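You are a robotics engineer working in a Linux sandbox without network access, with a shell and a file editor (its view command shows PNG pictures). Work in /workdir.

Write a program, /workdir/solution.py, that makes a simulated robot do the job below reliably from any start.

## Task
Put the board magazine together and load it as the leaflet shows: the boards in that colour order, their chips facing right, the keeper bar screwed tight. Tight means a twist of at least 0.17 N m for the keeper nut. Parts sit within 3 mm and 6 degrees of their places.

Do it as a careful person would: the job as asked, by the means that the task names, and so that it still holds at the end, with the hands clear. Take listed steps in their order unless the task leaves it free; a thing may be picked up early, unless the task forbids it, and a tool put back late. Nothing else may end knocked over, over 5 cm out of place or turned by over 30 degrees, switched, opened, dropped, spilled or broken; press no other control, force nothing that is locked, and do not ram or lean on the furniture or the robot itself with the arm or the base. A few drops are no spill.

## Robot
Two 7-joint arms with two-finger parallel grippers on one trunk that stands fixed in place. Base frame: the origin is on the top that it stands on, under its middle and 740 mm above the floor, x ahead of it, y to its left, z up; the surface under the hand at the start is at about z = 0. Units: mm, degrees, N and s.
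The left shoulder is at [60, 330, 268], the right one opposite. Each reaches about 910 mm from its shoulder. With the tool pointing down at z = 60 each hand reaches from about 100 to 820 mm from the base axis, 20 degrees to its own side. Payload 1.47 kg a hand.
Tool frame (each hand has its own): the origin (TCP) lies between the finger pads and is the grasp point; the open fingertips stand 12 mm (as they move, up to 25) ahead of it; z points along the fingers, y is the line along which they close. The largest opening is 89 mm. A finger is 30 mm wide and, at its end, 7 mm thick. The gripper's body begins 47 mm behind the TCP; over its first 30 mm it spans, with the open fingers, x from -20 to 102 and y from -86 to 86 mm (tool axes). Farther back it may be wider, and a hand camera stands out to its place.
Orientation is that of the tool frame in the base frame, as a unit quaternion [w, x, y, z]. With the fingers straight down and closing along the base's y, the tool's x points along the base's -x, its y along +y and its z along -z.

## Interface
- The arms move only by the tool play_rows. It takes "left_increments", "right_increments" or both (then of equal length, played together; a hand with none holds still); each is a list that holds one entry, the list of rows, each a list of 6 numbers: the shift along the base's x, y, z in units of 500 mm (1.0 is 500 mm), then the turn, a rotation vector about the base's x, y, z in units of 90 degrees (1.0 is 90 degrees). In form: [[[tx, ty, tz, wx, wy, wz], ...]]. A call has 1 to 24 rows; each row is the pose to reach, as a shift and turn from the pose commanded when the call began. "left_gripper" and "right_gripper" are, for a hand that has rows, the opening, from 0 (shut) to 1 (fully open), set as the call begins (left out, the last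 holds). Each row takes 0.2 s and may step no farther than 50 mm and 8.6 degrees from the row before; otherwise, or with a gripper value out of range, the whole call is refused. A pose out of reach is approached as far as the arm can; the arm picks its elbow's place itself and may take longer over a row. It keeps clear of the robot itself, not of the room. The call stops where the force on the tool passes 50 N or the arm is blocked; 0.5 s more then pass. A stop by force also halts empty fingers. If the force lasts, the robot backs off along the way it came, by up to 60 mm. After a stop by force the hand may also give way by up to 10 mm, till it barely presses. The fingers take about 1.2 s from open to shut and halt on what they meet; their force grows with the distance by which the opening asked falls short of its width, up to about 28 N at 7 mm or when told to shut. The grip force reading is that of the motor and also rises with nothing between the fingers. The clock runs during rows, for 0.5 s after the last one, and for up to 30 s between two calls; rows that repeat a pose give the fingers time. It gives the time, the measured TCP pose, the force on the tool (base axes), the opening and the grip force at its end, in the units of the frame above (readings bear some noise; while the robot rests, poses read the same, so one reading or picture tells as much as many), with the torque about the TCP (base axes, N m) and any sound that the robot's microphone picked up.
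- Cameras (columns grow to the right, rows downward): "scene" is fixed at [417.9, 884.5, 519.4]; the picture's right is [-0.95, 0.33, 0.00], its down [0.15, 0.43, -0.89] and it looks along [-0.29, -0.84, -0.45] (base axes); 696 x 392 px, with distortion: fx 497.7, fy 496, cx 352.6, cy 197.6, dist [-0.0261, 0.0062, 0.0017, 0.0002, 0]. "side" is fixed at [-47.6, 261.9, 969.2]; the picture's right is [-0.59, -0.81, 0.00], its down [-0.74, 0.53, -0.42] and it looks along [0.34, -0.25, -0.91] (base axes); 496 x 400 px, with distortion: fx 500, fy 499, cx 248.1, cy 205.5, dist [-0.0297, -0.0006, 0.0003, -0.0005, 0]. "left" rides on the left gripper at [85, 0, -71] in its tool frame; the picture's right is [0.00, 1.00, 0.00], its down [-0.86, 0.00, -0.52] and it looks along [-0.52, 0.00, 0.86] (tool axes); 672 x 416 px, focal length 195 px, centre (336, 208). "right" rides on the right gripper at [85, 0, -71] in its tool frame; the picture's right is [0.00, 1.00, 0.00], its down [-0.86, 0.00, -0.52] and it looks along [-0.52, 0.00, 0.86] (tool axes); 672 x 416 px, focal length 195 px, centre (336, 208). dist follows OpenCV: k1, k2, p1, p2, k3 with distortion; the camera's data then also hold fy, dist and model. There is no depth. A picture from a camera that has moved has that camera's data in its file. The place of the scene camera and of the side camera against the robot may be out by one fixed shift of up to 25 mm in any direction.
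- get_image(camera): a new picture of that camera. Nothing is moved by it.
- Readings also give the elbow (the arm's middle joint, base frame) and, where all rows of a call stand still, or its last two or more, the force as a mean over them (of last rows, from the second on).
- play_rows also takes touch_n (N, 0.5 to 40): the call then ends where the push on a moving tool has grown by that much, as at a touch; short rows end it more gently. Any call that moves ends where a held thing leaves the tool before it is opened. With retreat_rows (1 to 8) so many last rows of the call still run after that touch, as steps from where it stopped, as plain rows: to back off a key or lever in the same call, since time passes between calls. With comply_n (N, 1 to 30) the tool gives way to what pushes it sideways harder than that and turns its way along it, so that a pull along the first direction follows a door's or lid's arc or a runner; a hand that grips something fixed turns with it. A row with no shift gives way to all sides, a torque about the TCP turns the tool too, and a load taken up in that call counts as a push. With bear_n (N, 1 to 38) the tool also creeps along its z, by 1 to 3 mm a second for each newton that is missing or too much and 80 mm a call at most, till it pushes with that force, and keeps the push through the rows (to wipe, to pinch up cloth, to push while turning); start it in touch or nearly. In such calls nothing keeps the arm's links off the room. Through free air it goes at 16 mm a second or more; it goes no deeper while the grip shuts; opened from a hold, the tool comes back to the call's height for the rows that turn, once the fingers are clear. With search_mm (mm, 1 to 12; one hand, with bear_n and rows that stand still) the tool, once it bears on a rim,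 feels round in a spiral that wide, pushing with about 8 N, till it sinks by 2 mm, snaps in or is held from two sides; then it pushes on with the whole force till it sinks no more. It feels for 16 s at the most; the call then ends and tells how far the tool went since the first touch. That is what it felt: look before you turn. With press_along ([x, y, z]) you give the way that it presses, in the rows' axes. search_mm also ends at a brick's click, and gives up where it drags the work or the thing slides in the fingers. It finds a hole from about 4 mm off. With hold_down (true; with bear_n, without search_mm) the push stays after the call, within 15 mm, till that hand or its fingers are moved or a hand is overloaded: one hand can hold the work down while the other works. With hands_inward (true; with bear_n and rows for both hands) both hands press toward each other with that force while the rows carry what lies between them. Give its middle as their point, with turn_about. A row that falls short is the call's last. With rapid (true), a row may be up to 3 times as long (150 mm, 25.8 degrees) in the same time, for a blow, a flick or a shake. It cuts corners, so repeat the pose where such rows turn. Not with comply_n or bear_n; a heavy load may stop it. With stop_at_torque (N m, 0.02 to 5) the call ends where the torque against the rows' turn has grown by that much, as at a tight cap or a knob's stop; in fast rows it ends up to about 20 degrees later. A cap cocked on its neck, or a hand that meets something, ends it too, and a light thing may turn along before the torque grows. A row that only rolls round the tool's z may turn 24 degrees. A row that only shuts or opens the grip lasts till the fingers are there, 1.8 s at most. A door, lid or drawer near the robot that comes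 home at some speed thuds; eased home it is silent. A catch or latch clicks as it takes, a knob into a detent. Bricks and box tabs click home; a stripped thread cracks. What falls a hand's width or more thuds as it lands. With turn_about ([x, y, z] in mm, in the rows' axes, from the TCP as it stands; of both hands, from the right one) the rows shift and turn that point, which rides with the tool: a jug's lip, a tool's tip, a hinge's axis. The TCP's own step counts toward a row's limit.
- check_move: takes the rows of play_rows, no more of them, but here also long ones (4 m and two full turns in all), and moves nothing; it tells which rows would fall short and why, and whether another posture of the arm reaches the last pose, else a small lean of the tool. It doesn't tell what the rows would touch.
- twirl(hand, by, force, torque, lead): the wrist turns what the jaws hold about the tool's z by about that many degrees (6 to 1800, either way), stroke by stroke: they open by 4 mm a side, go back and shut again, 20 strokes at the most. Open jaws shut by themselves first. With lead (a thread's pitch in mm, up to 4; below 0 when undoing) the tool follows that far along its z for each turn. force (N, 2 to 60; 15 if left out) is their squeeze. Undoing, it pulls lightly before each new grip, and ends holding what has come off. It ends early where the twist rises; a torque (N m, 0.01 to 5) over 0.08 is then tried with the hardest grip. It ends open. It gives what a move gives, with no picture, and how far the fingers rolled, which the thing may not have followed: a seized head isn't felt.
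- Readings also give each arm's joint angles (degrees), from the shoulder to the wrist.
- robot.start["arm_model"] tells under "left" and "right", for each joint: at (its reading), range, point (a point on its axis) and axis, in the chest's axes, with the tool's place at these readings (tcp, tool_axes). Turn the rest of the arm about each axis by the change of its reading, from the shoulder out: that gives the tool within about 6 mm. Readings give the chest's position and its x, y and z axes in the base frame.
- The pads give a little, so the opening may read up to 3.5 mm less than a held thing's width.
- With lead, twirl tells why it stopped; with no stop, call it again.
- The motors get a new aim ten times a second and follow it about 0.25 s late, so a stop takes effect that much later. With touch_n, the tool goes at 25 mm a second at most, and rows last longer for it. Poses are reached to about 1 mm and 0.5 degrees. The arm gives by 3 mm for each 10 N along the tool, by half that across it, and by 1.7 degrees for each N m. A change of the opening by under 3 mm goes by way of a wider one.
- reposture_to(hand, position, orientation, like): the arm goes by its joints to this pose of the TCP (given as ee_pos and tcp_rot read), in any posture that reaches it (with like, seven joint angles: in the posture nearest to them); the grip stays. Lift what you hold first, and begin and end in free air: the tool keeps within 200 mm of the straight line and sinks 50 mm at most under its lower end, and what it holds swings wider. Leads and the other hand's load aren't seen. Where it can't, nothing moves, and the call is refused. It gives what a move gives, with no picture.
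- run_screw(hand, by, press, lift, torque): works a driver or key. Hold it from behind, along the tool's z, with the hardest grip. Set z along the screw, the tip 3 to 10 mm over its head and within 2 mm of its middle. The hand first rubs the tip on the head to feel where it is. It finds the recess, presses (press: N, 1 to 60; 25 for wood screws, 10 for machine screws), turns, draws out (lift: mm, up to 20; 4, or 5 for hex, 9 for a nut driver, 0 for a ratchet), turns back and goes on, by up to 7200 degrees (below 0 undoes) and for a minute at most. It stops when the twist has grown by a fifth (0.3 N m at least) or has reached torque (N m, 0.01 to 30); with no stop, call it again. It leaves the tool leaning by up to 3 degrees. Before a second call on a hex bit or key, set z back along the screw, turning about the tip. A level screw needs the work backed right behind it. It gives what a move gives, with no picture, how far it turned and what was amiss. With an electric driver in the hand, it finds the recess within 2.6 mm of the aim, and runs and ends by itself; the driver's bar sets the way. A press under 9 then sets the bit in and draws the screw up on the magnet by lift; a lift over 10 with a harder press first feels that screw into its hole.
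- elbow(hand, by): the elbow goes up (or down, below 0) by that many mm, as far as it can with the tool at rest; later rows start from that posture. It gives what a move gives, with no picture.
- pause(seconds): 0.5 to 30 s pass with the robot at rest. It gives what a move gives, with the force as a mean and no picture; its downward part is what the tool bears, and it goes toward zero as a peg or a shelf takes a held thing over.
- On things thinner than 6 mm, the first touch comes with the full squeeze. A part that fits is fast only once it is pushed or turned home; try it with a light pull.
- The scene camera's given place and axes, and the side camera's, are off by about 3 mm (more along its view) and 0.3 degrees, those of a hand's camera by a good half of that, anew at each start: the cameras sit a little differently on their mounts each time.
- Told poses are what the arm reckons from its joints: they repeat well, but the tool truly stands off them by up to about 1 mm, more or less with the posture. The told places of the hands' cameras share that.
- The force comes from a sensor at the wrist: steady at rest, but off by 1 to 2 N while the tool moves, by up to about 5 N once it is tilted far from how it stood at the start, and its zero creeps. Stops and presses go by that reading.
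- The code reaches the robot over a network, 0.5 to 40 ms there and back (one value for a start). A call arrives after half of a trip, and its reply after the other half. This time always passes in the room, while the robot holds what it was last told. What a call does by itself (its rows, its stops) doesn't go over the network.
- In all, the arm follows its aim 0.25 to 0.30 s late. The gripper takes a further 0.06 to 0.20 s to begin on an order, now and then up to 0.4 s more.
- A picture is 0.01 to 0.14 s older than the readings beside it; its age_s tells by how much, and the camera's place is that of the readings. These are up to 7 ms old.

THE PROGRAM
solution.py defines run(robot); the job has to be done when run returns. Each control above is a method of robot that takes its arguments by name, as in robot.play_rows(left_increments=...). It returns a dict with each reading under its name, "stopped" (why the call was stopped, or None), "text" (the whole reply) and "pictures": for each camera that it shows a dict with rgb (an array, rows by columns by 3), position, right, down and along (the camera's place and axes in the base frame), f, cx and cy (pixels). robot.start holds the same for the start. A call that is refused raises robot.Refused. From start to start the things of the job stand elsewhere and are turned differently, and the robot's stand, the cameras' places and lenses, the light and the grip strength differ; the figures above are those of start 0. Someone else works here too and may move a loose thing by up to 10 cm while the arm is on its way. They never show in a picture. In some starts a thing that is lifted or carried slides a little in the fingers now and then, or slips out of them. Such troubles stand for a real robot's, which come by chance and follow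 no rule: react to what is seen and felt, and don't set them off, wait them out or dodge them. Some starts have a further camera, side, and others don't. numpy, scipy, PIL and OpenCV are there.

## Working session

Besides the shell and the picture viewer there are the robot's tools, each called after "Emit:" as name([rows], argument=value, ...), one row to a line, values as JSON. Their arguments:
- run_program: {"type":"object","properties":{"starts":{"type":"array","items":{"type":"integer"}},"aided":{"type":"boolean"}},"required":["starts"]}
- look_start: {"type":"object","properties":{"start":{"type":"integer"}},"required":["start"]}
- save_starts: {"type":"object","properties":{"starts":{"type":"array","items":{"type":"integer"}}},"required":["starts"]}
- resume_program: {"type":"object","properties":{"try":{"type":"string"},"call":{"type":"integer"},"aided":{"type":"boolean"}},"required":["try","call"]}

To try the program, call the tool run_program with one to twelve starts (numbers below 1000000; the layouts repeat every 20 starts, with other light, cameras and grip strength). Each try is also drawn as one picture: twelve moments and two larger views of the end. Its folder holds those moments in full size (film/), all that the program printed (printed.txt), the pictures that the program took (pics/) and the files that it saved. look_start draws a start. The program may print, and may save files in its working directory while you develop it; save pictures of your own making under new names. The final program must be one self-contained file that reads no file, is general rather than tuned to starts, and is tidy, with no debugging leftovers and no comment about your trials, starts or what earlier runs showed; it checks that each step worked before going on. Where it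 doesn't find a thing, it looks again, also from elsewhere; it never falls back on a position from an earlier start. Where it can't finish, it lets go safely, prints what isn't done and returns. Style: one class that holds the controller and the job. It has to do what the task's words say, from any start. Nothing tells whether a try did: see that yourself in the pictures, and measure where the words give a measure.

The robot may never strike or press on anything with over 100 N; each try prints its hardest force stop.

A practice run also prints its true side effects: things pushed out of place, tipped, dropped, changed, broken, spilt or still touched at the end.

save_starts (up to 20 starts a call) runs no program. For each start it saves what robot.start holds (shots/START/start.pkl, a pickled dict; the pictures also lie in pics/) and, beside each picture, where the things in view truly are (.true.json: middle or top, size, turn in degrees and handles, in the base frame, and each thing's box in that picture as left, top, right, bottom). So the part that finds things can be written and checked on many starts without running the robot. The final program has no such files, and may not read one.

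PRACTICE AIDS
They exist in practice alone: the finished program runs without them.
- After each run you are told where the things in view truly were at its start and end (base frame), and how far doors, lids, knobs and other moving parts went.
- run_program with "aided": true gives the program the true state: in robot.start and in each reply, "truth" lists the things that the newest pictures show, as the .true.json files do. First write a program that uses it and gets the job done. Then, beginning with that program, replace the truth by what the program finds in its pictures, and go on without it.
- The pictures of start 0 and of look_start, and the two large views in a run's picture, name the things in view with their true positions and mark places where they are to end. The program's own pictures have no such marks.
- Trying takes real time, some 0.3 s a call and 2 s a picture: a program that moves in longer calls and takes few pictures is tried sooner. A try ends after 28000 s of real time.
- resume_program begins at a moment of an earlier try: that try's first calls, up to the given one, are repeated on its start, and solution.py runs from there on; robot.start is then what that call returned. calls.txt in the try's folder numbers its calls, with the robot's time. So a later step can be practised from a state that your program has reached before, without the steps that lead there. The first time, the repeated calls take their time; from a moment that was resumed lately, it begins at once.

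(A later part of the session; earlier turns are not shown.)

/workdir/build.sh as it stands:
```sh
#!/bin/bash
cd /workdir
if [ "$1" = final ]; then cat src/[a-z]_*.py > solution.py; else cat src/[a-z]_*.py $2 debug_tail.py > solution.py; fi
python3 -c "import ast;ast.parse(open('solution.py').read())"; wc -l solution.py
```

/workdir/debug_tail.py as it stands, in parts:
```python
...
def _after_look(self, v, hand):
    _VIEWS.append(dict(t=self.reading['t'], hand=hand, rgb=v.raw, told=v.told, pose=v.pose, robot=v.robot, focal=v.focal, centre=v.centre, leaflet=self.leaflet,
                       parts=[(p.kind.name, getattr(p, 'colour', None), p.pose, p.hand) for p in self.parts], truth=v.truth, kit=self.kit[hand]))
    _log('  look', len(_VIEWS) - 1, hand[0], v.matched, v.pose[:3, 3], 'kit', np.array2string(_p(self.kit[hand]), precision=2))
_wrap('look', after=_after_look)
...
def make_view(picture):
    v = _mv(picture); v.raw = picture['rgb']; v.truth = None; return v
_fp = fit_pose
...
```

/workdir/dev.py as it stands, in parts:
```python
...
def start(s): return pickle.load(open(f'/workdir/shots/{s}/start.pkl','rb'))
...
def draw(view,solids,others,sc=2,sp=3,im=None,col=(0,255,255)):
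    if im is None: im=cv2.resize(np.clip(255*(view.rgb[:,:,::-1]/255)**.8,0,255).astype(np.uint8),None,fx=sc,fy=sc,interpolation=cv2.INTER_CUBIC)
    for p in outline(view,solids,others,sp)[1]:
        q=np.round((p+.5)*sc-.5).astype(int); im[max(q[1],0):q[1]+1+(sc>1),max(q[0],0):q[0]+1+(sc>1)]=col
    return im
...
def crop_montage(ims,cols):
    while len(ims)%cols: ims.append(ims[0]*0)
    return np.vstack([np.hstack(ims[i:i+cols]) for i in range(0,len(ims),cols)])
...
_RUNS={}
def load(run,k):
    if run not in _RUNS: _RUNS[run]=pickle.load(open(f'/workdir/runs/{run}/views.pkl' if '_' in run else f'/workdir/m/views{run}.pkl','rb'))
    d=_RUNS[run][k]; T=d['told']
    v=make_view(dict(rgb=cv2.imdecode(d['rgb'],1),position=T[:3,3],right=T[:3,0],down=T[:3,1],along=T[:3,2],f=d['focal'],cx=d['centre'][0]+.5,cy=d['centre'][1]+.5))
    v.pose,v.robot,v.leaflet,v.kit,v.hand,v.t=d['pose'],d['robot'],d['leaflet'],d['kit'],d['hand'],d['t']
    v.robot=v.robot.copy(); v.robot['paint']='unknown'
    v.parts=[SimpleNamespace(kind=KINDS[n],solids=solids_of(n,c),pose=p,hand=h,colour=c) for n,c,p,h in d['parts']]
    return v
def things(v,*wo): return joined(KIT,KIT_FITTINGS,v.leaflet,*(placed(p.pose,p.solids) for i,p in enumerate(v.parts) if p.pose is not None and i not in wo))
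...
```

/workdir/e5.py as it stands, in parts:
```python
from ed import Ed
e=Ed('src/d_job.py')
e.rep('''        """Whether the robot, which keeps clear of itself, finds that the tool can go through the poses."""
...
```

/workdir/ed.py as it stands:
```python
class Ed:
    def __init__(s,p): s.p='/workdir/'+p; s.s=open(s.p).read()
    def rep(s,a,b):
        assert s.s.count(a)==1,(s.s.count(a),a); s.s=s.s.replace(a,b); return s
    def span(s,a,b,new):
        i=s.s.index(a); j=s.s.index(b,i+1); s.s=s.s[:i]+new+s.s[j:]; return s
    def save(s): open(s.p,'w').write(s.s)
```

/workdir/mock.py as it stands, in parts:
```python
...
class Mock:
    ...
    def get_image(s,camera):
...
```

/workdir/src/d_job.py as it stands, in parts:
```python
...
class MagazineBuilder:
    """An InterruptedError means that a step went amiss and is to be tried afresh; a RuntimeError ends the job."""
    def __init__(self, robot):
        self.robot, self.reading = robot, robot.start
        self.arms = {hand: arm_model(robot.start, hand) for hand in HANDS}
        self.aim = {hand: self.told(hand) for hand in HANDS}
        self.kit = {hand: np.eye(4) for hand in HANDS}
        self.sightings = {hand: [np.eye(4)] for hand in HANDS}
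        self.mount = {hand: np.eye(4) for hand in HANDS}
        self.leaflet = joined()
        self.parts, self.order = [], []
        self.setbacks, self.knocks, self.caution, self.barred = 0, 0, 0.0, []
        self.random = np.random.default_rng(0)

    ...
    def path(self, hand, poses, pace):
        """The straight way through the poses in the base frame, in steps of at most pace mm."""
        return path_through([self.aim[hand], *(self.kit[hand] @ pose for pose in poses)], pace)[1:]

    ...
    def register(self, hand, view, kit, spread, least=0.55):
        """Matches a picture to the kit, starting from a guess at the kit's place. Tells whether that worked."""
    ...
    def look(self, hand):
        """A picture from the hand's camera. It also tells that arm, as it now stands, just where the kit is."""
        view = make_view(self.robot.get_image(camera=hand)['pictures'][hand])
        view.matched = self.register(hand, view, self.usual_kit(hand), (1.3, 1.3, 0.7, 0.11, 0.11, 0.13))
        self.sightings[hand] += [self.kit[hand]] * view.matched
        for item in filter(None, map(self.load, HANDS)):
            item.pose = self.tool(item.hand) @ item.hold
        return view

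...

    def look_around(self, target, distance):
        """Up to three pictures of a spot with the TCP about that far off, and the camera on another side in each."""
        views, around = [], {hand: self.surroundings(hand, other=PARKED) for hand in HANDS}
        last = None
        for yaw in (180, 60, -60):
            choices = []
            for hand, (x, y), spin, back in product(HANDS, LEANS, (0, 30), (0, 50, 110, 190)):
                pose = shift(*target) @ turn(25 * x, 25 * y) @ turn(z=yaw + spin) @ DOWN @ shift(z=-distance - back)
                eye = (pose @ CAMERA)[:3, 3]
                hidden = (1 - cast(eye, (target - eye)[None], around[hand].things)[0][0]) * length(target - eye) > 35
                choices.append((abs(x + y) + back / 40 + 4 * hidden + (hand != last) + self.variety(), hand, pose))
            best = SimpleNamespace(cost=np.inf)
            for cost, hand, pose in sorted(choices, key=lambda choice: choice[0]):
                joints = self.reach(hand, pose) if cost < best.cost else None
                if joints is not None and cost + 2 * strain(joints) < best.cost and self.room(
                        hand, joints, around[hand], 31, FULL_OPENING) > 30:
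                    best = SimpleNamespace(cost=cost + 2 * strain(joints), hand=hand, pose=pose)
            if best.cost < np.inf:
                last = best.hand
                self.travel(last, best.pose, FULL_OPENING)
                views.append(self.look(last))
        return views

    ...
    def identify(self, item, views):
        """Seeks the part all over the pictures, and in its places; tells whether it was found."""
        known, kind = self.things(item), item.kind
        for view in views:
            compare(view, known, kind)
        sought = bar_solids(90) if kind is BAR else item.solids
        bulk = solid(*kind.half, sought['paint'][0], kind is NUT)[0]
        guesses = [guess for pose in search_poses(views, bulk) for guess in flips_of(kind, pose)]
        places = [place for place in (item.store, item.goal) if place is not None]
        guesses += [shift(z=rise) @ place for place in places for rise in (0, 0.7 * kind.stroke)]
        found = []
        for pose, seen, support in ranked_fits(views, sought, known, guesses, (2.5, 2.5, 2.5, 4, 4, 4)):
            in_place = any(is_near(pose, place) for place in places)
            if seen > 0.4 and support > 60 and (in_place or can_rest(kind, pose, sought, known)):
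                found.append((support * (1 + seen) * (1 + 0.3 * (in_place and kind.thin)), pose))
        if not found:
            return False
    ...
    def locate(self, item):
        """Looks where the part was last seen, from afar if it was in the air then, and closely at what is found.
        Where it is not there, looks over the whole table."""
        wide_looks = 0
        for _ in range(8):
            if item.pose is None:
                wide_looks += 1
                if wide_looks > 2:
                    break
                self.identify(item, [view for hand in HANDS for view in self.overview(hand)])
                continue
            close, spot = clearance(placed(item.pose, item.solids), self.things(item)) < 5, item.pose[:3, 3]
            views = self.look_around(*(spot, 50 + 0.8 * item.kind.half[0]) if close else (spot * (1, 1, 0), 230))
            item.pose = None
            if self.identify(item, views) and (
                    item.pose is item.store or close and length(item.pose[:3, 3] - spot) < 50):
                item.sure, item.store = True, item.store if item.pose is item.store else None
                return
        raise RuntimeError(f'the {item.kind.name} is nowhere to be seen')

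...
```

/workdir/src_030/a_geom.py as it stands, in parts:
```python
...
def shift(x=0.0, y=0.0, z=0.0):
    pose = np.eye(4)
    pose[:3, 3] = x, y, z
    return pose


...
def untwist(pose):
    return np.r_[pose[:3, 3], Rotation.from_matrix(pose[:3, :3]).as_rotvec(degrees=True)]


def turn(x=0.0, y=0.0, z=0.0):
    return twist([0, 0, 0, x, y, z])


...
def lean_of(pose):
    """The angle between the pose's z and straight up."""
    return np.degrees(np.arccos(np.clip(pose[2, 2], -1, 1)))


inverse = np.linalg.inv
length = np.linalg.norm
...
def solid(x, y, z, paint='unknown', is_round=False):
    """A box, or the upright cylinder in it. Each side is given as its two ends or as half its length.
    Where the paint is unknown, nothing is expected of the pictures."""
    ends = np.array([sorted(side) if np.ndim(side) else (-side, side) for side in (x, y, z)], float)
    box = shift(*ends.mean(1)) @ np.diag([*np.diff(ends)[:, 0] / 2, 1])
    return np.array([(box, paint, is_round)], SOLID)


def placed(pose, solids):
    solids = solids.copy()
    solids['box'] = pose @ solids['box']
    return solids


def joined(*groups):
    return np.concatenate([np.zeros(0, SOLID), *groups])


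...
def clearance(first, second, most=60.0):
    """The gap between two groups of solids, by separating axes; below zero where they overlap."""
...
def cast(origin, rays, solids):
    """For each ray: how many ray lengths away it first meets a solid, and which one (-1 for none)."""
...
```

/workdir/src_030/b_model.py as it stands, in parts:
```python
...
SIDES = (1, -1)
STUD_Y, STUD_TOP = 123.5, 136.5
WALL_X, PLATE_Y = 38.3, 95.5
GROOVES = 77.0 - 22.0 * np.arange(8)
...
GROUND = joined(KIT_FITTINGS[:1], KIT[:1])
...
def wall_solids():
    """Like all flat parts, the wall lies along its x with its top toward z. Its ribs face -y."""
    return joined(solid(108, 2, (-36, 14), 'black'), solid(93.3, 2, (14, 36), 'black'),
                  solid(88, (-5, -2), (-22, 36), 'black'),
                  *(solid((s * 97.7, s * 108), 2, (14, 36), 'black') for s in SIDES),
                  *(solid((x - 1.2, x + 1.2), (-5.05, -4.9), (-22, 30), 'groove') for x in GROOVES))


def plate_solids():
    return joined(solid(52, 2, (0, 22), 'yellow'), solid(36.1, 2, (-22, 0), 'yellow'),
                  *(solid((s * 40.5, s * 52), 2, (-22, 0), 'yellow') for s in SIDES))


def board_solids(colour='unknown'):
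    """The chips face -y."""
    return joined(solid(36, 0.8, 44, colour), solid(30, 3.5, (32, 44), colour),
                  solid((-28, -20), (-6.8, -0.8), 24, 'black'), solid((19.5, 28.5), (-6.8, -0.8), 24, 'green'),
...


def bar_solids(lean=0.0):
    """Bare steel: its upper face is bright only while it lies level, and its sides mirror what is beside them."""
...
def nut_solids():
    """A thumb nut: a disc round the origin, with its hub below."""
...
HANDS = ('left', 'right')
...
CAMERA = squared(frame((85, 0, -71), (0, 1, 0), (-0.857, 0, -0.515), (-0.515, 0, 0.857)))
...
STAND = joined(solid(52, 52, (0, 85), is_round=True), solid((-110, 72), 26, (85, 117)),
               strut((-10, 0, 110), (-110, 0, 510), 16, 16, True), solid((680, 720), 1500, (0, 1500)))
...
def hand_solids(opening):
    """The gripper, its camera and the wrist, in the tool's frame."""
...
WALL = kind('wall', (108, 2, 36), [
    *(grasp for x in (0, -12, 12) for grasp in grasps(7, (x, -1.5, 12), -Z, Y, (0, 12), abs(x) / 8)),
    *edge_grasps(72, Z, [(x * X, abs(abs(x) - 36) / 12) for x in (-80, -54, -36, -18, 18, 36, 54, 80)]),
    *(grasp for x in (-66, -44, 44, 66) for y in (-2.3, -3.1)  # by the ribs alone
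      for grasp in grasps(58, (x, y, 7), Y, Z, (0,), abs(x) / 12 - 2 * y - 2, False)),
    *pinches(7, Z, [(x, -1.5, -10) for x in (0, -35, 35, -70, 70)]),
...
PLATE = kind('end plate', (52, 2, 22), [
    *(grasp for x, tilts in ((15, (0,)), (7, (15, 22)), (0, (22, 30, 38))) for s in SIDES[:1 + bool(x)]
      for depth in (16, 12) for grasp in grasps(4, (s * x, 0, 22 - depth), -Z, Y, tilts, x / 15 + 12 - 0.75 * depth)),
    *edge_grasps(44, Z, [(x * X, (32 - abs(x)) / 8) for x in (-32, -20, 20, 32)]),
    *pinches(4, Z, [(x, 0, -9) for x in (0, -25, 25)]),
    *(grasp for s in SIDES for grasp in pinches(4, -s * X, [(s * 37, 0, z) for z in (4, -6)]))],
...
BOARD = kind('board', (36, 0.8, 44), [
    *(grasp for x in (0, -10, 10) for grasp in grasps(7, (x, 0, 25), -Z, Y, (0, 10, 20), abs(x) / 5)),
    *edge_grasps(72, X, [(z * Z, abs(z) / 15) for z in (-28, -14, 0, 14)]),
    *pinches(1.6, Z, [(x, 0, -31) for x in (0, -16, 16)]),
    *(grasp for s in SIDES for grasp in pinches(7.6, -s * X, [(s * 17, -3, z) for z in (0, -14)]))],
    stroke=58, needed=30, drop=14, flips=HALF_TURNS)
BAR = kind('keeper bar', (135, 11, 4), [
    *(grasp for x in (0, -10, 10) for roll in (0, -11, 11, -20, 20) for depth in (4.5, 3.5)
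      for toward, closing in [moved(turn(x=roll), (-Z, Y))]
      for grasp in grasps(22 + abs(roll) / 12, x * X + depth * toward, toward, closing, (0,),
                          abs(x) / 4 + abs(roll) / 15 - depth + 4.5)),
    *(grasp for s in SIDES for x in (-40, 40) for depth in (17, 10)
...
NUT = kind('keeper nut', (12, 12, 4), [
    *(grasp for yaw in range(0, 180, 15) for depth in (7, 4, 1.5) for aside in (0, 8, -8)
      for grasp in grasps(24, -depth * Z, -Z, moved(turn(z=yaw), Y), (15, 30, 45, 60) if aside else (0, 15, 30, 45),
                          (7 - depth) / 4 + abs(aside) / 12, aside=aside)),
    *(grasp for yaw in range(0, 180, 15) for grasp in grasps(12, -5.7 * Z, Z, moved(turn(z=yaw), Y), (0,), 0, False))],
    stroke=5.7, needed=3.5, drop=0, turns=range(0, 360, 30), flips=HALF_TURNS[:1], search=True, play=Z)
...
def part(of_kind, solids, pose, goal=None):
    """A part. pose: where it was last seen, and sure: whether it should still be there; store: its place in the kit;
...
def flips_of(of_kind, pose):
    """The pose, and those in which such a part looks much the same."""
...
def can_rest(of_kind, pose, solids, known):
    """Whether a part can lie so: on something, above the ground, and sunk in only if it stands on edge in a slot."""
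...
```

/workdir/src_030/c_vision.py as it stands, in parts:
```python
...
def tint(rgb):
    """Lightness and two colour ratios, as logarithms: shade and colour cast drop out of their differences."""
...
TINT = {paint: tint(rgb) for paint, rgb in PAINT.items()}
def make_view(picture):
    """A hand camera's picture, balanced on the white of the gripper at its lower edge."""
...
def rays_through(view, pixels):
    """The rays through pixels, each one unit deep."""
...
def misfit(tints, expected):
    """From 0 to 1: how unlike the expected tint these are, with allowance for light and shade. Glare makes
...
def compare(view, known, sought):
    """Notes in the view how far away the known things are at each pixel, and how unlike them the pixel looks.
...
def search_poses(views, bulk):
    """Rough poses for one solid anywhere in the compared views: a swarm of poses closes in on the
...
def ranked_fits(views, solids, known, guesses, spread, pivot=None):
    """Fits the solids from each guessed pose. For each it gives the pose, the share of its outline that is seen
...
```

View /workdir/v/a.png

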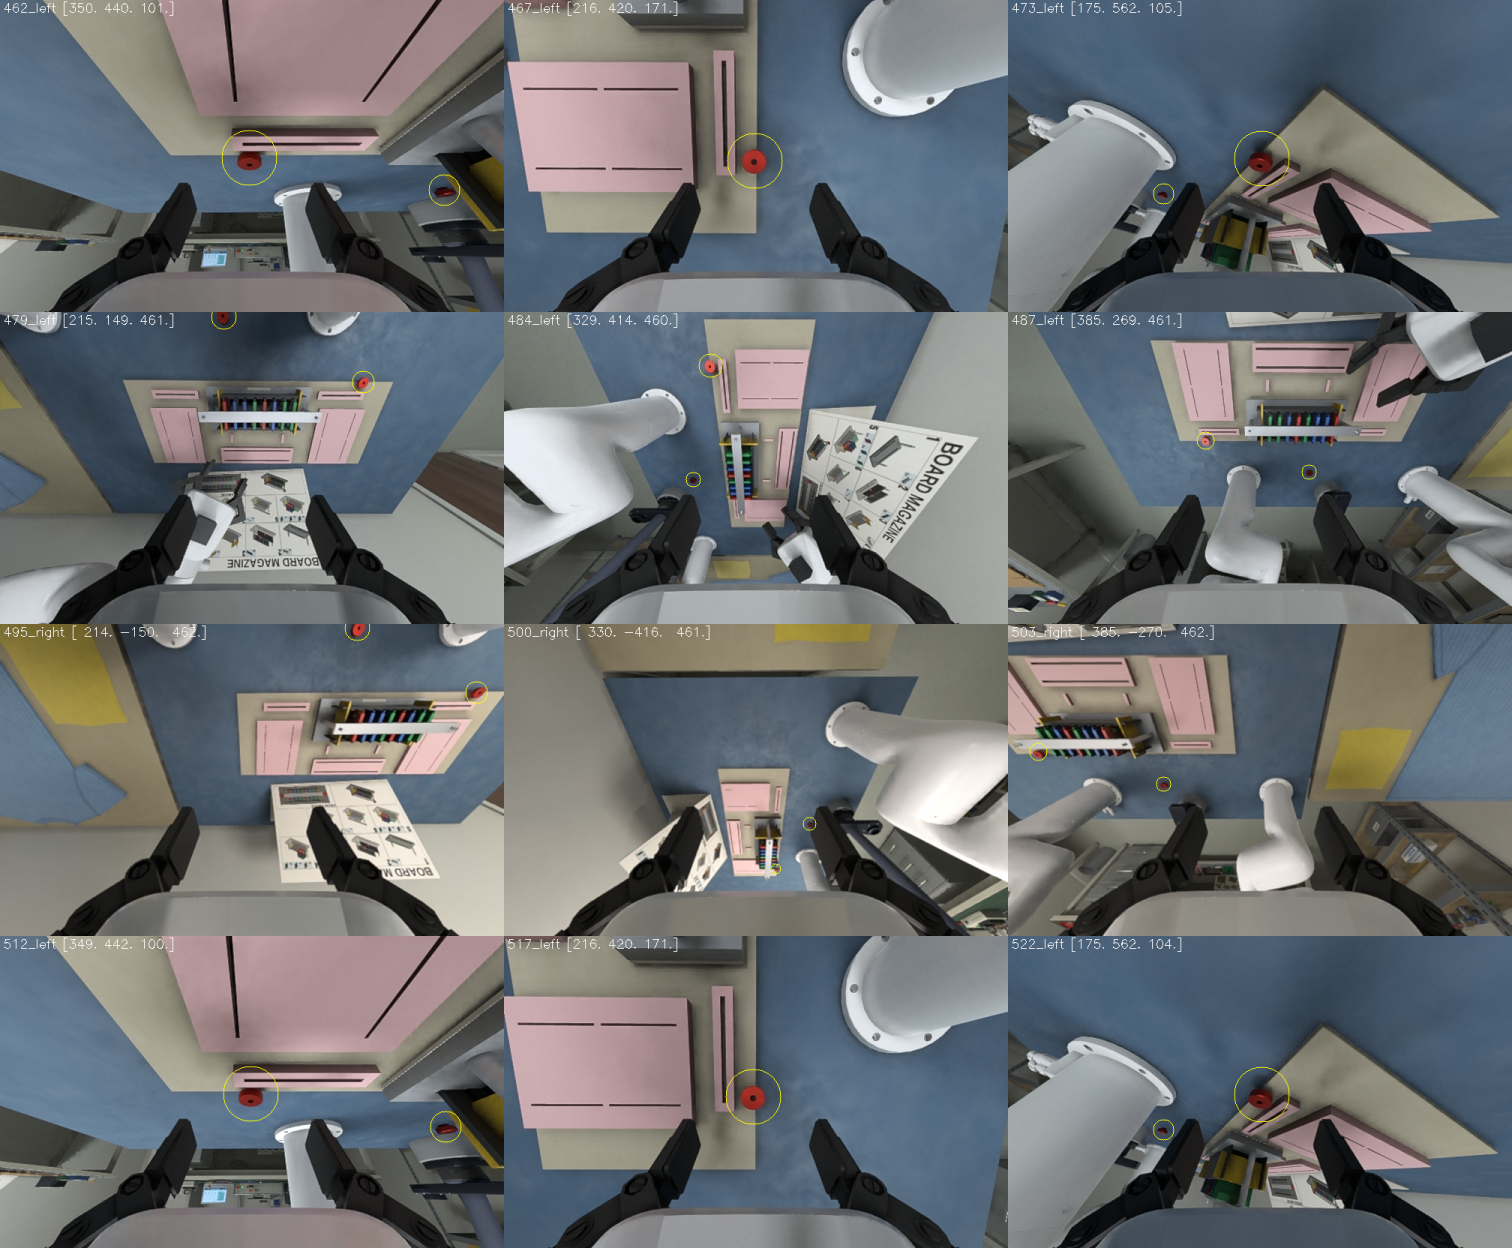

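```bash
cd /workdir; cat plan.py | head -30; sed -n '/^def make_view/,/^def project/p' src/c_vision.py; cat > t216.py <<'E'
import os; os.environ['OMP_NUM_THREADS']='1'
from dev import *
import json
from PIL import Image
def pic(f):
    j=json.load(open(f'runs/031_start216/pics/{f}.json')); j['rgb']=np.array(Image.open(f'runs/031_start216/pics/{f}.png').convert('RGB')); return j
S=start(16)
class R: start=S; Refused=Exception
b=MagazineBuilder(R)
b.walls=[part(WALL,wall_solids(),shift(WALL_X*s,0,50)@turn(z=-90*s)) for s in SIDES]
order='green green blue red green blue blue red'.split()
b.parts=b.walls+[part(PLATE,plate_solids(),shift(0,s*PLATE_Y,64)) for s in SIDES]+[part(BOARD,board_solids(c),shift(0,y,72)) for c,y in zip(order,GROOVES)]+[part(BAR,bar_solids(),shift(z=121)@turn(z=90))]
n1=part(NUT,nut_solids(),None); n2=part(NUT,nut_solids(),shift(93-284,87-170,10)); n1.goal=shift(0,STUD_Y,141); b.parts+=[n1,n2]
for h in HANDS: b.sightings[h]=[shift(284,170)]
def views(fs):
    V=[]
    for f in fs:
        v=make_view(pic(f)); h=f.split('_')[1]
        print(f,b.register(h,v,shift(284,170),(2.3,2.3,1.7,.3,.3,.3)),untwist(b.kit[h]))
        v.robot=joined(placed(inverse(b.kit[h]),STAND),placed(v.pose@inverse(CAMERA),hand_solids(88.8))); V.append(v)
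    return V
if __name__=='__main__':
    V=views(['462_left','467_left','473_left'])
    known=b.things(n1)
    for v in V: compare(v,known,NUT)
    bulk=solid(*NUT.half,'red',True)[0]
    G=[g for p in search_poses(V,bulk) for g in flips_of(NUT,p)]
    for pose,seen,sup in ranked_fits(V,n1.solids,known,G,(2.5,2.5,2.5,4,4,4)):
        s=placed(pose,n1.solids); print(untwist(pose)[:3],round(lean_of(pose)),round(seen,2),round(sup),can_rest(NUT,pose,n1.solids,known),round(clearance(s,known),1),round(clearance(s,GROUND),1))
    print(b.identify(n1,V),n1.pose)
E
python3 t216.py
```

```text
from dev import *
class R:
    class Refused(Exception): pass
def builder(S):
    r=R(); r.start=dict(start(S)); b=MagazineBuilder(r)
    for h in HANDS: b.kit[h]=shift(*origin(S))
    try: b.overview=lambda h: (_ for _ in ()).throw(StopIteration); b.take_stock()
    except (StopIteration,RuntimeError): pass
    for bd in b.boards: bd.solids=board_solids('red')
    lf=[t for t in truth(S) if 'leaf' in t['name']]
    L=shift(*(lf[0]['centre'][:2]-origin(S)[:2]),4)@turn(z=lf[0]['yaw']+90)@shift(x=-96.5) if lf else shift(215,20,4)
    b.leaflet=placed(L,LEAFLET)
    return b
def show(b,it,hands=HANDS):
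    out=''
    for h in hands:
        p=b.choose_grasp(it,steadied(it),[h])
        if p is None: out+=f' {h[0]}: none'.ljust(44); continue
        T=steadied(it)@p.grasp.pose; j=b.reach(h,T); s=b.choose_seat(it,h,p.grasp,inverse(p.grasp.pose),0)
        out+=f" {h[0]}: {p.cost:4.1f} op{p.opening:.0f} lean{lean_of(T@DOWN):.0f} J4 {j[3] if j is not None else 0:.0f} drop {s.drop if s else '-'} sc {s.cost if s else 0:.1f}".ljust(44)
    return out
if __name__=='__main__':
    seen=set()
    for S in range(20):
        o=tuple(origin(S).round()[:2])
        if o in seen: continue
        seen.add(o); b=builder(S); print('layout',S,o)
        for w in b.walls: print('  wall ',show(b,w)); w.pose=w.goal
        for p,s in zip(b.plates,SIDES): p.goal=b.across_walls(s*PLATE_Y,64); print('  plate',show(b,p)); p.pose=p.goal
        for i,g in zip((6,2,7,3,4,0,5,1),(3,2,1,0,4,5,6,7)): p=b.boards[i]; p.goal=b.across_walls(GROOVES[g],72); (g in(0,)) and print('  board',show(b,p)); p.pose=p.goal
def make_view(picture):
    """A hand camera's picture, balanced on the white of the gripper at its lower edge."""
    rgb = picture['rgb'].astype(np.float32)
    white = np.median(rgb[-45:-5, rgb.shape[1] // 2 - 100:rgb.shape[1] // 2 + 100].reshape(-1, 3), 0) + 1
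    rgb *= np.clip(white.mean() / white, 0.8, 1.25)
    told = squared(frame(*(picture[key] for key in ('position', 'right', 'down', 'along'))))
    return SimpleNamespace(rgb=rgb, tint=tint(rgb), focal=picture['f'], told=told,
                           centre=np.array([picture['cx'], picture['cy']]) - 0.5)


def project(view, points):
462_left True [282.35 171.55   1.61  -0.35   0.26   0.13]
467_left True [284.32 169.85   0.38  -0.08   0.03  -0.11]
473_left True [286.61 166.66   0.8   -0.18  -0.39   0.12]
[-85.85 344.94  76.62] 104 0.08 2783 False 57.9 57.9
[-85.06 344.34  76.04] 123 0.07 2768 False 55.8 55.8
[-85.51 343.57  75.56] 77 0.08 2693 False 56.7 56.7
[-79.42 344.38  77.07] 120 0.03 2759 False 56.7 56.7
[-85.34 343.39  76.86] 57 0.06 2666 False 56.6 56.6
[-85.18 342.85  73.64] 42 0.04 2535 False 54.2 54.2
[-75.12 339.8   83.31] 124 0.08 2082 False 60.0 60.0
[-75.03 339.99  83.16] 57 0.09 1988 False 60.0 60.0
[-73.3  343.19  80.87] 138 0.07 1869 False 60.0 60.0
[-73.65 344.83  80.87] 60 0.07 1689 False 60.0 60.0
False None
```

```bash
cd /workdir; sed -n '/^def tint/,/^def make_view/p' src/c_vision.py; cat > t216b.py <<'E'
from t216 import *
V=views(['462_left','467_left','473_left'])
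known=b.things(n1); ims=[]
for v in V:
    compare(v,known,NUT); g=v.odd-misfit(v.tint,TINT['red'])
    im=draw(v,placed(shift(-85.85,344.94,76.62),nut_solids()),joined(),1)
    ims+=[im,cv2.applyColorMap(np.clip((g+1.4)/2.4*255,0,255).astype(np.uint8),cv2.COLORMAP_JET)]
cv2.imwrite('v/a.png',crop_montage(ims,2))
E
python3 t216b.py
```

```text
def tint(rgb):
    """Lightness and two colour ratios, as logarithms: shade and colour cast drop out of their differences."""
    red, green, blue = np.moveaxis(np.asarray(rgb, np.float32) + 12, -1, 0)
    return np.stack([0.35 * np.log(red + green + blue), np.log(red / green), np.log((red + green) / (2 * blue))], -1)


TINT = {paint: tint(rgb) for paint, rgb in PAINT.items()}


def make_view(picture):
462_left True [282.35 171.55   1.61  -0.35   0.26   0.13]
467_left True [284.32 169.85   0.38  -0.08   0.03  -0.11]
473_left True [286.61 166.66   0.8   -0.18  -0.39   0.12]
```

View /workdir/v/a.png

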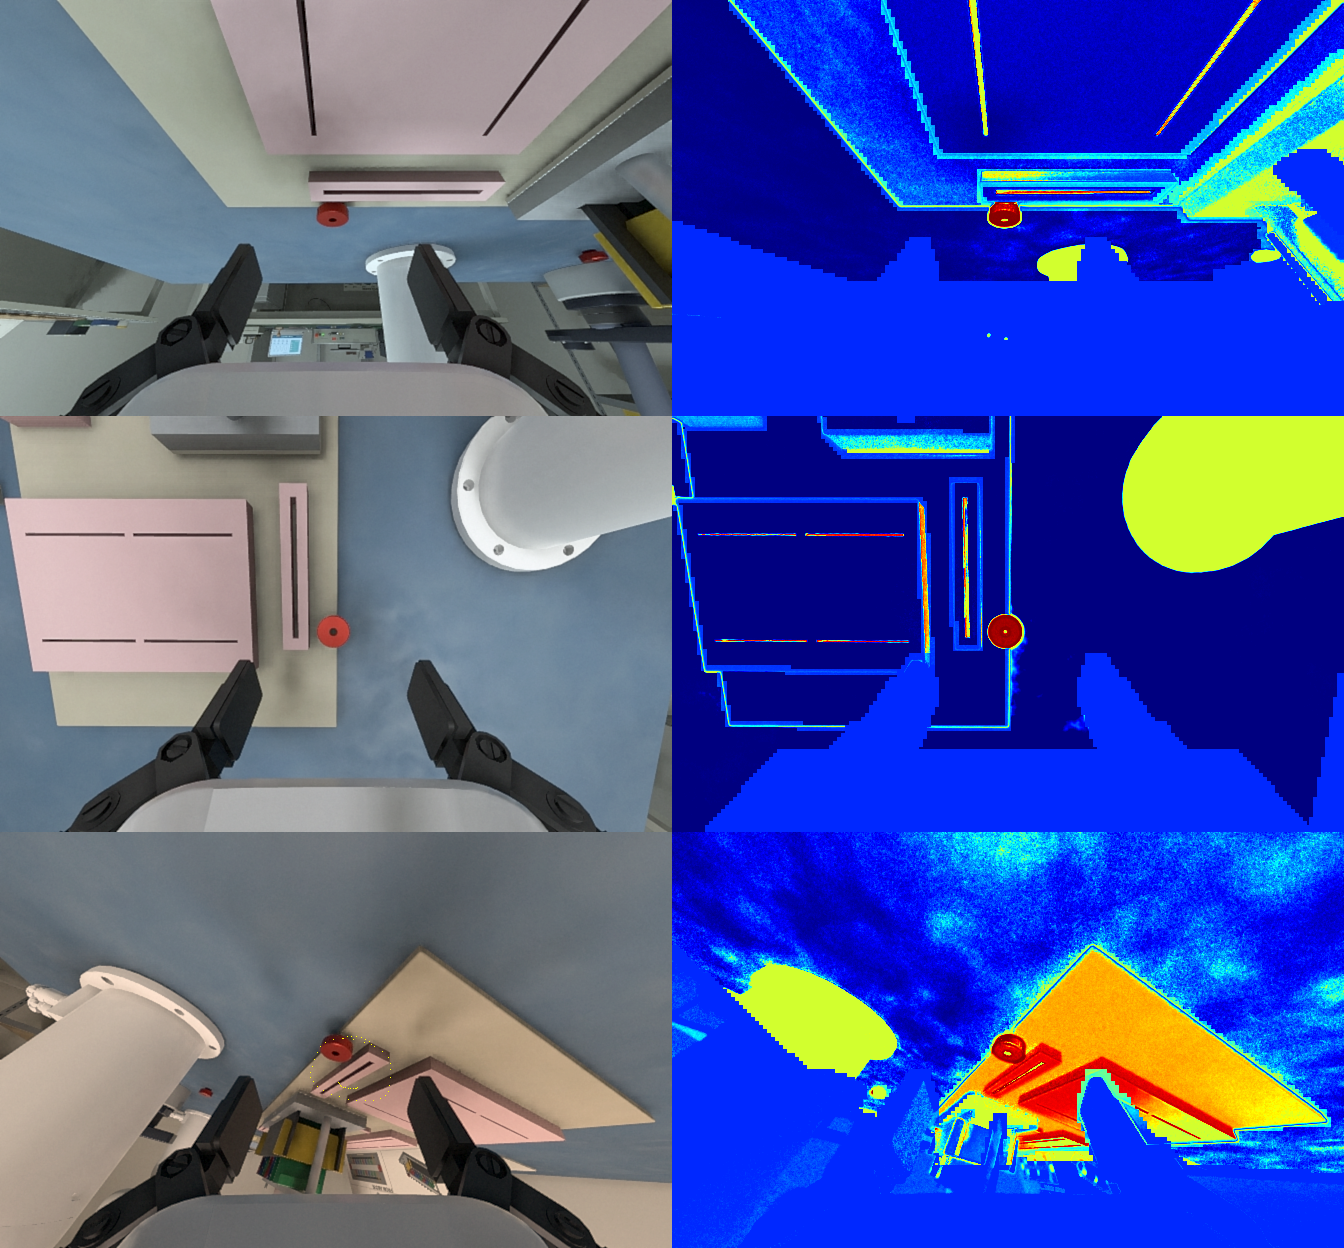

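```bash
cd /workdir; export OMP_NUM_THREADS=1 OPENBLAS_NUM_THREADS=1; grep -n "_VIEWS" debug_tail.py | cut -c1-260 | head -4; cat > wb.py <<'E'
from dev import *
import dev
def paints(v,known):
    rows,cols=np.mgrid[4:416:8,4:672:8]; rays=rays_through(v,np.column_stack([cols.ravel(),rows.ravel()]).astype(float))
    sc=joined(known,v.robot); reach,hit=cast(v.pose[:3,3],rays,sc); p=np.append(sc['paint'],'unknown')[hit]
    lev=v.pose[2,3]+np.minimum(reach,2000)*rays[:,2]>sc['box'][hit,2,2:].sum(-1)-.1
    return rows.ravel(),cols.ravel(),np.where(lev&(reach<800),p,'')
out={}
for run in sys.argv[1:]:
    load(run,0); D=dev._RUNS[run]; W={h:[] for h in HANDS}; rec=[]
    for k in range(len(D)):
        v=load(run,k); raw=cv2.imdecode(D[k]['rgb'],1).astype(np.float32)
        w=np.median(raw[-45:-5,236:436].reshape(-1,3),0)+1; g=w.mean()/w; W[v.hand].append(g)
        r,c,p=paints(v,things(v))
        for paint in ('beige','foam','table'):
            m=p==paint
            if m.sum()>60:
                col=np.median(raw[r[m],c[m]],0)
                rec.append((paint,v.hand,k,[tint(col*x)[1:]-TINT[paint][1:] for x in (1,np.clip(g,.8,1.25),np.median(W[v.hand],0),np.median(W[v.hand][:3],0))]))
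    for paint in ('beige','foam','table'):
        E=np.array([x[3] for x in rec if x[0]==paint]); L=length(E,axis=2)
        print(run,paint.ljust(6),len(E),'rms',np.sqrt((L**2).mean(0)).round(3),'max',L.max(0).round(2),'mean(run-med)',E[:,2].mean(0).round(3),'mean(pic)',E[:,1].mean(0).round(3))
    dev._RUNS.clear()
E
sed -i 's/precision=2/precision=3/' dev.py; python3 wb.py 030_start180 030_start183 030_start185 030_start187 030_start191 030_start195 030_start198; sed -i 's/precision=3/precision=2/' dev.py; grep -n "def misfit" -A8 src/c_vision.py
```

```text
7:_VIEWS = []
31:    _VIEWS.append(dict(t=self.reading['t'], hand=hand, rgb=v.raw, told=v.told, pose=v.pose, robot=v.robot, focal=v.focal, centre=v.centre, leaflet=self.leaflet,
33:    _log('  look', len(_VIEWS) - 1, hand[0], v.matched, v.pose[:3, 3], 'kit', np.array2string(_p(self.kit[hand]), precision=2))
65:        for v in _VIEWS: v['rgb'] = cv2.imencode('.jpg', v['rgb'], [cv2.IMWRITE_JPEG_QUALITY, 97, cv2.IMWRITE_JPEG_SAMPLING_FACTOR, 0x111111])[1]
030_start180 beige  129 rms [0.048 0.069 0.059 0.055] max [0.44 0.44 0.44 0.44] mean(run-med) [-0.016 -0.04 ] mean(pic) [-0.021 -0.039]
030_start180 foam   127 rms [0.054 0.073 0.065 0.062] max [0.49 0.48 0.48 0.48] mean(run-med) [-0.018 -0.04 ] mean(pic) [-0.024 -0.042]
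030_start180 table  130 rms [0.059 0.058 0.045 0.043] max [0.35 0.34 0.34 0.34] mean(run-med) [-0.011 -0.01 ] mean(pic) [-0.016 -0.01 ]
030_start183 beige  127 rms [0.052 0.064 0.052 0.046] max [0.47 0.45 0.45 0.45] mean(run-med) [-0.012 -0.027] mean(pic) [-0.013 -0.023]
030_start183 foam   122 rms [0.053 0.061 0.052 0.047] max [0.49 0.46 0.46 0.46] mean(run-med) [-0.011 -0.025] mean(pic) [-0.014 -0.023]
030_start183 table  127 rms [0.032 0.051 0.028 0.022] max [0.09 0.19 0.11 0.11] mean(run-med) [-0.009 -0.003] mean(pic) [-0.01   0.001]
030_start185 beige  123 rms [0.083 0.065 0.06  0.055] max [0.54 0.46 0.46 0.46] mean(run-med) [-0.016 -0.041] mean(pic) [-0.018 -0.034]
030_start185 foam   119 rms [0.085 0.064 0.061 0.056] max [0.56 0.47 0.47 0.47] mean(run-med) [-0.014 -0.041] mean(pic) [-0.016 -0.035]
030_start185 table  125 rms [0.064 0.051 0.039 0.032] max [0.14 0.21 0.21 0.21] mean(run-med) [-0.015 -0.018] mean(pic) [-0.017 -0.012]
030_start187 beige  124 rms [0.088 0.065 0.053 0.047] max [0.33 0.41 0.41 0.41] mean(run-med) [-0.017 -0.03 ] mean(pic) [-0.022 -0.032]
030_start187 foam   123 rms [0.087 0.086 0.072 0.063] max [0.36 0.42 0.42 0.42] mean(run-med) [-0.028 -0.04 ] mean(pic) [-0.034 -0.042]
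030_start187 table  126 rms [0.112 0.049 0.039 0.037] max [0.43 0.34 0.34 0.34] mean(run-med) [-0.008  0.   ] mean(pic) [-0.014 -0.002]
030_start191 beige  124 rms [0.064 0.062 0.053 0.049] max [0.46 0.44 0.44 0.44] mean(run-med) [-0.013 -0.03 ] mean(pic) [-0.019 -0.031]
030_start191 foam   124 rms [0.065 0.064 0.055 0.05 ] max [0.48 0.46 0.46 0.46] mean(run-med) [-0.012 -0.031] mean(pic) [-0.019 -0.032]
030_start191 table  125 rms [0.066 0.045 0.03  0.029] max [0.2  0.21 0.21 0.21] mean(run-med) [-0.004 -0.003] mean(pic) [-0.011 -0.004]
030_start195 beige  129 rms [0.061 0.068 0.064 0.058] max [0.44 0.46 0.46 0.46] mean(run-med) [-0.019 -0.043] mean(pic) [-0.022 -0.038]
030_start195 foam   129 rms [0.06  0.068 0.064 0.057] max [0.44 0.45 0.45 0.45] mean(run-med) [-0.022 -0.044] mean(pic) [-0.025 -0.039]
030_start195 table  130 rms [0.067 0.054 0.046 0.039] max [0.3  0.28 0.28 0.28] mean(run-med) [-0.016 -0.021] mean(pic) [-0.019 -0.016]
030_start198 beige  126 rms [0.043 0.061 0.06  0.057] max [0.44 0.43 0.43 0.43] mean(run-med) [-0.02  -0.042] mean(pic) [-0.021 -0.035]
030_start198 foam   123 rms [0.047 0.066 0.065 0.061] max [0.45 0.43 0.43 0.43] mean(run-med) [-0.025 -0.042] mean(pic) [-0.026 -0.036]
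030_start198 table  127 rms [0.032 0.05  0.044 0.039] max [0.27 0.28 0.28 0.28] mean(run-med) [-0.017 -0.02 ] mean(pic) [-0.017 -0.014]
154:def misfit(tints, expected):
155-    """From 0 to 1: how unlike the expected tint these are, with allowance for light and shade. Glare makes
156-    a dark paint much lighter and a strong one paler; bright steel may mirror something dark."""
157-    darkness, hue = np.maximum(2 - expected[..., 0], 0), expected[..., 1:]
158-    strength = length(hue, axis=-1)
159-    palest = np.where(strength > 0.5, 0.5, 1)
160-    share = np.clip((tints[..., 1:] * hue).sum(-1) / np.maximum(strength, 0.01) ** 2, palest, 1)
161-    lighter = tints[..., 0] - expected[..., 0]
162-    shade = np.where(expected[..., 0] < TINT['bright'][0], 0.27, 0.47)
```

```bash
cd /workdir; export OMP_NUM_THREADS=1 OPENBLAS_NUM_THREADS=1; grep -n "make_view\|identify\|look_around" debug_tail.py mock.py src/* | cut -c1-200; python3 - <<'E'
from ed import Ed
e = Ed('src/c_vision.py')
e.span('def make_view(picture):', '    told = squared', '''def white_of(picture):
    """The colour in which a hand's camera shows the white gripper at the picture's lower edge."""
    middle = picture['rgb'].shape[1] // 2
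    return np.median(picture['rgb'][-45:-5, middle - 100:middle + 100].reshape(-1, 3), 0) + 1


def make_view(picture, white):
    """A hand camera's picture, balanced on the colour in which that camera shows white."""
    rgb = (picture['rgb'] * np.clip(white.mean() / white, 0.8, 1.25)).astype(np.float32)
''')
e.save()
e = Ed('src/d_job.py')
e.rep('''        self.mount = {hand: np.eye(4) for hand in HANDS}
''', '''        self.mount = {hand: np.eye(4) for hand in HANDS}
        self.whites = {hand: [] for hand in HANDS}
''')
e.rep('''        """A picture from the hand's camera. It also tells that arm, as it now stands, just where the kit is."""
        view = make_view(self.robot.get_image(camera=hand)['pictures'][hand])
''', '''        """A picture from the hand's camera. It also tells that arm, as it now stands, just where the kit is.
        White is as in the camera's first three pictures, which are taken high up, where nothing tinges the gripper."""
        picture = self.robot.get_image(camera=hand)['pictures'][hand]
        self.whites[hand].append(white_of(picture))
        view = make_view(picture, np.median(self.whites[hand][:3], 0))
''')
e.rep('''    def look_around(self, target, distance):''', '''    def look_around(self, target, distance, bearing=0):''')
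e.rep('''        for yaw in (180, 60, -60):
            choices = []''', '''        for yaw in bearing + np.array((180, 60, -60)):
            choices = []''')
e.rep('''        """Seeks the part all over the pictures, and in its places; tells whether it was found."""
        known, kind = self.things(item), item.kind
''', '''        """Seeks the part all over the pictures, in its places and where it was last seen; tells whether it was found."""
        known, kind, before, item.pose = self.things(item), item.kind, item.pose, None
''')
e.rep('''        guesses = [guess for pose in search_poses(views, bulk) for guess in flips_of(kind, pose)]
''', '''        rough = search_poses(views, bulk) + [before] * (before is not None)
        guesses = [guess for pose in rough for guess in flips_of(kind, pose)]
''')
e.rep('''        """Seeks the part all over the pictures, in its places and where it was last seen; tells whether it was found."""''',
      '''        """Seeks the part all over the pictures, in its places and where it was; tells whether it was found."""''')
e.rep('''        Where it is not there, looks over the whole table."""''', '''        Where it is not there, looks over the whole table, and then closely from other sides."""''')
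e.rep('''            views = self.look_around(*(spot, 50 + 0.8 * item.kind.half[0]) if close else (spot * (1, 1, 0), 230))
            item.pose = None
            if self.identify(item, views) and (''', '''            target, distance = (spot, 50 + 0.8 * item.kind.half[0]) if close else (spot * (1, 1, 0), 230)
            if self.identify(item, self.look_around(target, distance, 40 * wide_looks)) and (''')
e.save()
E
awk 'length>120' src/*; sed -n '/    def identify/,/    # ----/p' src/d_job.py
```

```text
debug_tail.py:35:_mv = make_view
debug_tail.py:36:def make_view(picture):
src/c_vision.py:14:def make_view(picture):
src/d_job.py:282:        view = make_view(self.robot.get_image(camera=hand)['pictures'][hand])
src/d_job.py:318:    def look_around(self, target, distance):
src/d_job.py:366:    def identify(self, item, views):
src/d_job.py:408:                self.identify(item, [view for hand in HANDS for view in self.overview(hand)])
src/d_job.py:411:            views = self.look_around(*(spot, 50 + 0.8 * item.kind.half[0]) if close else (spot * (1, 1, 0), 230))
src/d_job.py:413:            if self.identify(item, views) and (
src/d_job.py:864:            self.identify(nut, views)
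src/d_job.py:892:                votes = [colour_at(view, points) for view in self.look_around(board.pose[:3, 3], 130)]
    def identify(self, item, views):
        """Seeks the part all over the pictures, in its places and where it was; tells whether it was found."""
        known, kind, before, item.pose = self.things(item), item.kind, item.pose, None
        for view in views:
            compare(view, known, kind)
        sought = bar_solids(90) if kind is BAR else item.solids
        bulk = solid(*kind.half, sought['paint'][0], kind is NUT)[0]
        rough = search_poses(views, bulk) + [before] * (before is not None)
        guesses = [guess for pose in rough for guess in flips_of(kind, pose)]
        places = [place for place in (item.store, item.goal) if place is not None]
        guesses += [shift(z=rise) @ place for place in places for rise in (0, 0.7 * kind.stroke)]
        found = []
        for pose, seen, support in ranked_fits(views, sought, known, guesses, (2.5, 2.5, 2.5, 4, 4, 4)):
            in_place = any(is_near(pose, place) for place in places)
            if seen > 0.4 and support > 60 and (in_place or can_rest(kind, pose, sought, known)):
                found.append((support * (1 + seen) * (1 + 0.3 * (in_place and kind.thin)), pose))
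        if not found:
            return False
        score, pose = max(found, key=lambda fit: fit[0])
        pivot = shift(*pose[:3, 3])
        if kind is BAR:
            pose = settled_bar(views, known, rests_of_bar(pose, known) + places)
            item.solids = bar_solids(lean_of(pose))
        if item.store is not None and is_near(pose, item.store):
            pose = item.store
        elif kind is NUT:
            rest, seen, support = ranked_fits(views, item.solids, known, rests_of_nut(pose[:3, 3], known),
                                              (2, 2, 0.3, 0.5, 0.5, 15), pivot)[0]
            pose = rest if support * (1 + seen) > 0.9 * score else pose
        elif kind.thin and not any(is_near(pose, place) for place in places):
            pose = best_by_edges(views, item.solids, known, flips_of(kind, pose), (1.5, 1.5, 1.5, 2, 2, 2), pivot)[0]
        item.pose = pose
        return True

    def locate(self, item):
        """Looks where the part was last seen, from afar if it was in the air then, and closely at what is found.
        Where it is not there, looks over the whole table, and then closely from other sides."""
        wide_looks = 0
        for _ in range(8):
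            if item.pose is None:
                wide_looks += 1
                if wide_looks > 2:
                    break
                self.identify(item, [view for hand in HANDS for view in self.overview(hand)])
                continue
            close, spot = clearance(placed(item.pose, item.solids), self.things(item)) < 5, item.pose[:3, 3]
            target, distance = (spot, 50 + 0.8 * item.kind.half[0]) if close else (spot * (1, 1, 0), 230)
            if self.identify(item, self.look_around(target, distance, 40 * wide_looks)) and (
                    item.pose is item.store or close and length(item.pose[:3, 3] - spot) < 50):
                item.sure, item.store = True, item.store if item.pose is item.store else None
                return
        raise RuntimeError(f'the {item.kind.name} is nowhere to be seen')

    # ------------------------------------------------------------ choosing a grasp
```

```bash
cd /workdir; export OMP_NUM_THREADS=1 OPENBLAS_NUM_THREADS=1; sed -n 35,38p debug_tail.py; sed -i 's/^def make_view(picture):/def make_view(picture, white):/; s/_mv(picture)/_mv(picture, white)/' debug_tail.py
python3 - <<'E'
from ed import Ed
e=Ed('dev.py')
e.rep('''    v=make_view(dict(rgb=cv2.imdecode(d['rgb'],1),''','''    W=np.median([white_of(dict(rgb=cv2.imdecode(x['rgb'],1))) for x in [x for x in _RUNS[run] if x['hand']==d['hand']][:3]],0)
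    v=make_view(white=W,picture=dict(rgb=cv2.imdecode(d['rgb'],1),''')
e.save()
e=Ed('t216.py')
e.rep("v=make_view(pic(f)); h=f.split('_')[1]","h=f.split('_')[1]; W=np.median([white_of(pic(os.path.basename(g)[:-4])) for g in sorted(glob.glob(f'runs/031_start216/pics/*_{h}.png'))[1:4]],0); v=make_view(pic(f),W)")
e.save()
E
ls runs/031_start216/pics | head -8; python3 t216.py; cat mockall.sh; cat mkres.py | head -30 | cut -c1-200
```

```text
_mv = make_view
def make_view(picture):
    v = _mv(picture); v.raw = picture['rgb']; v.truth = None; return v
_fp = fit_pose
000_left.json
000_left.png
000_right.json
000_right.png
000_scene.json
000_scene.png
000_side.json
000_side.png
462_left True [282.34 171.55   1.64  -0.35   0.26   0.13]
467_left True [284.34 169.83   0.34  -0.08   0.03  -0.11]
473_left True [286.73 166.64   0.59  -0.15  -0.4    0.13]
[-66.2  271.54  18.36] 6 0.71 1823 True -0.2 -0.2
[-66.28 271.28  18.08] 175 0.51 1777 False 5.1 5.1
True [[  1.     0.02  -0.   -66.18]
 [ -0.02   1.     0.01 271.48]
 [  0.    -0.01   1.    18.41]
 [  0.     0.     0.     1.  ]]
#!/bin/bash
# mockall.sh "args1" "args2" ...
cd /workdir; export OMP_NUM_THREADS=1 OPENBLAS_NUM_THREADS=1
printf '%s\n' "$@" | xargs -P2 -I{} sh -c 'python3 mock.py {} 2>&1 | grep -v -E "leaflet shows|hand (left|right) wall1[01] -[123]" | grep -v -E "hand (left|right) fixed -1" | uniq -c | sed -E "s/ +/ /g" | cut -c1-200 > "m/out_$(echo {} | tr " :" "__").txt"'
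# mkres.py RUN time : writes x_state.py, which restores the builder as it was at the last view before that time
from dev import *
from dev import _RUNS
run=sys.argv[1]; t=float(sys.argv[2]); load(run,0); D=[d for d in _RUNS[run] if d['t']<=t+.05]; last=D[-1]
L=lambda a: None if a is None else np.round(a,5).tolist()
kit={h:[d for d in D if d['hand']==h][-1] for h in HANDS}
S=start(int(run.split('start')[1])%20)
calls=[l.split() for l in open(f'runs/{run}/calls.txt')]
open('x_state.py','w').write(f'''

def restore(self):
    self.parts=[]
    try: self.overview=None; self.take_stock()
    except TypeError: del self.overview
    self.kit={{h:squared(np.array(k)) for h,k in { {h:L(d['kit']) for h,d in kit.items()} }.items()}}
    self.sightings={{h:[self.kit[h]] for h in HANDS}}
    self.mount={{h:squared(np.array(k)) for h,k in { {h:L(inverse(d['told'])@d['kit']@d['pose']) for h,d in kit.items()} }.items()}}
    self.leaflet=LEAFLET.copy(); self.leaflet['box']={L(last['leaflet']['box'])}; self.order='green green blue red green blue blue red'.split()
    for it,(c,p) in zip(self.parts,{[(p[1],L(p[2])) for p in last['parts']]}):
        it.pose=None if p is None else squared(np.array(p)); it.sure=p is not None
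        if c: it.colour,it.solids=c,board_solids(c)
''')
print(last['t'],[ (i,untwist(p[2]).round().tolist()) for i,p in enumerate(last['parts']) if p[2] is not None and i in map(int,sys.argv[3:])])
```

```bash
cd /workdir
./build.sh dev; cp -r src src_032
```

```text
2001 solution.py
```

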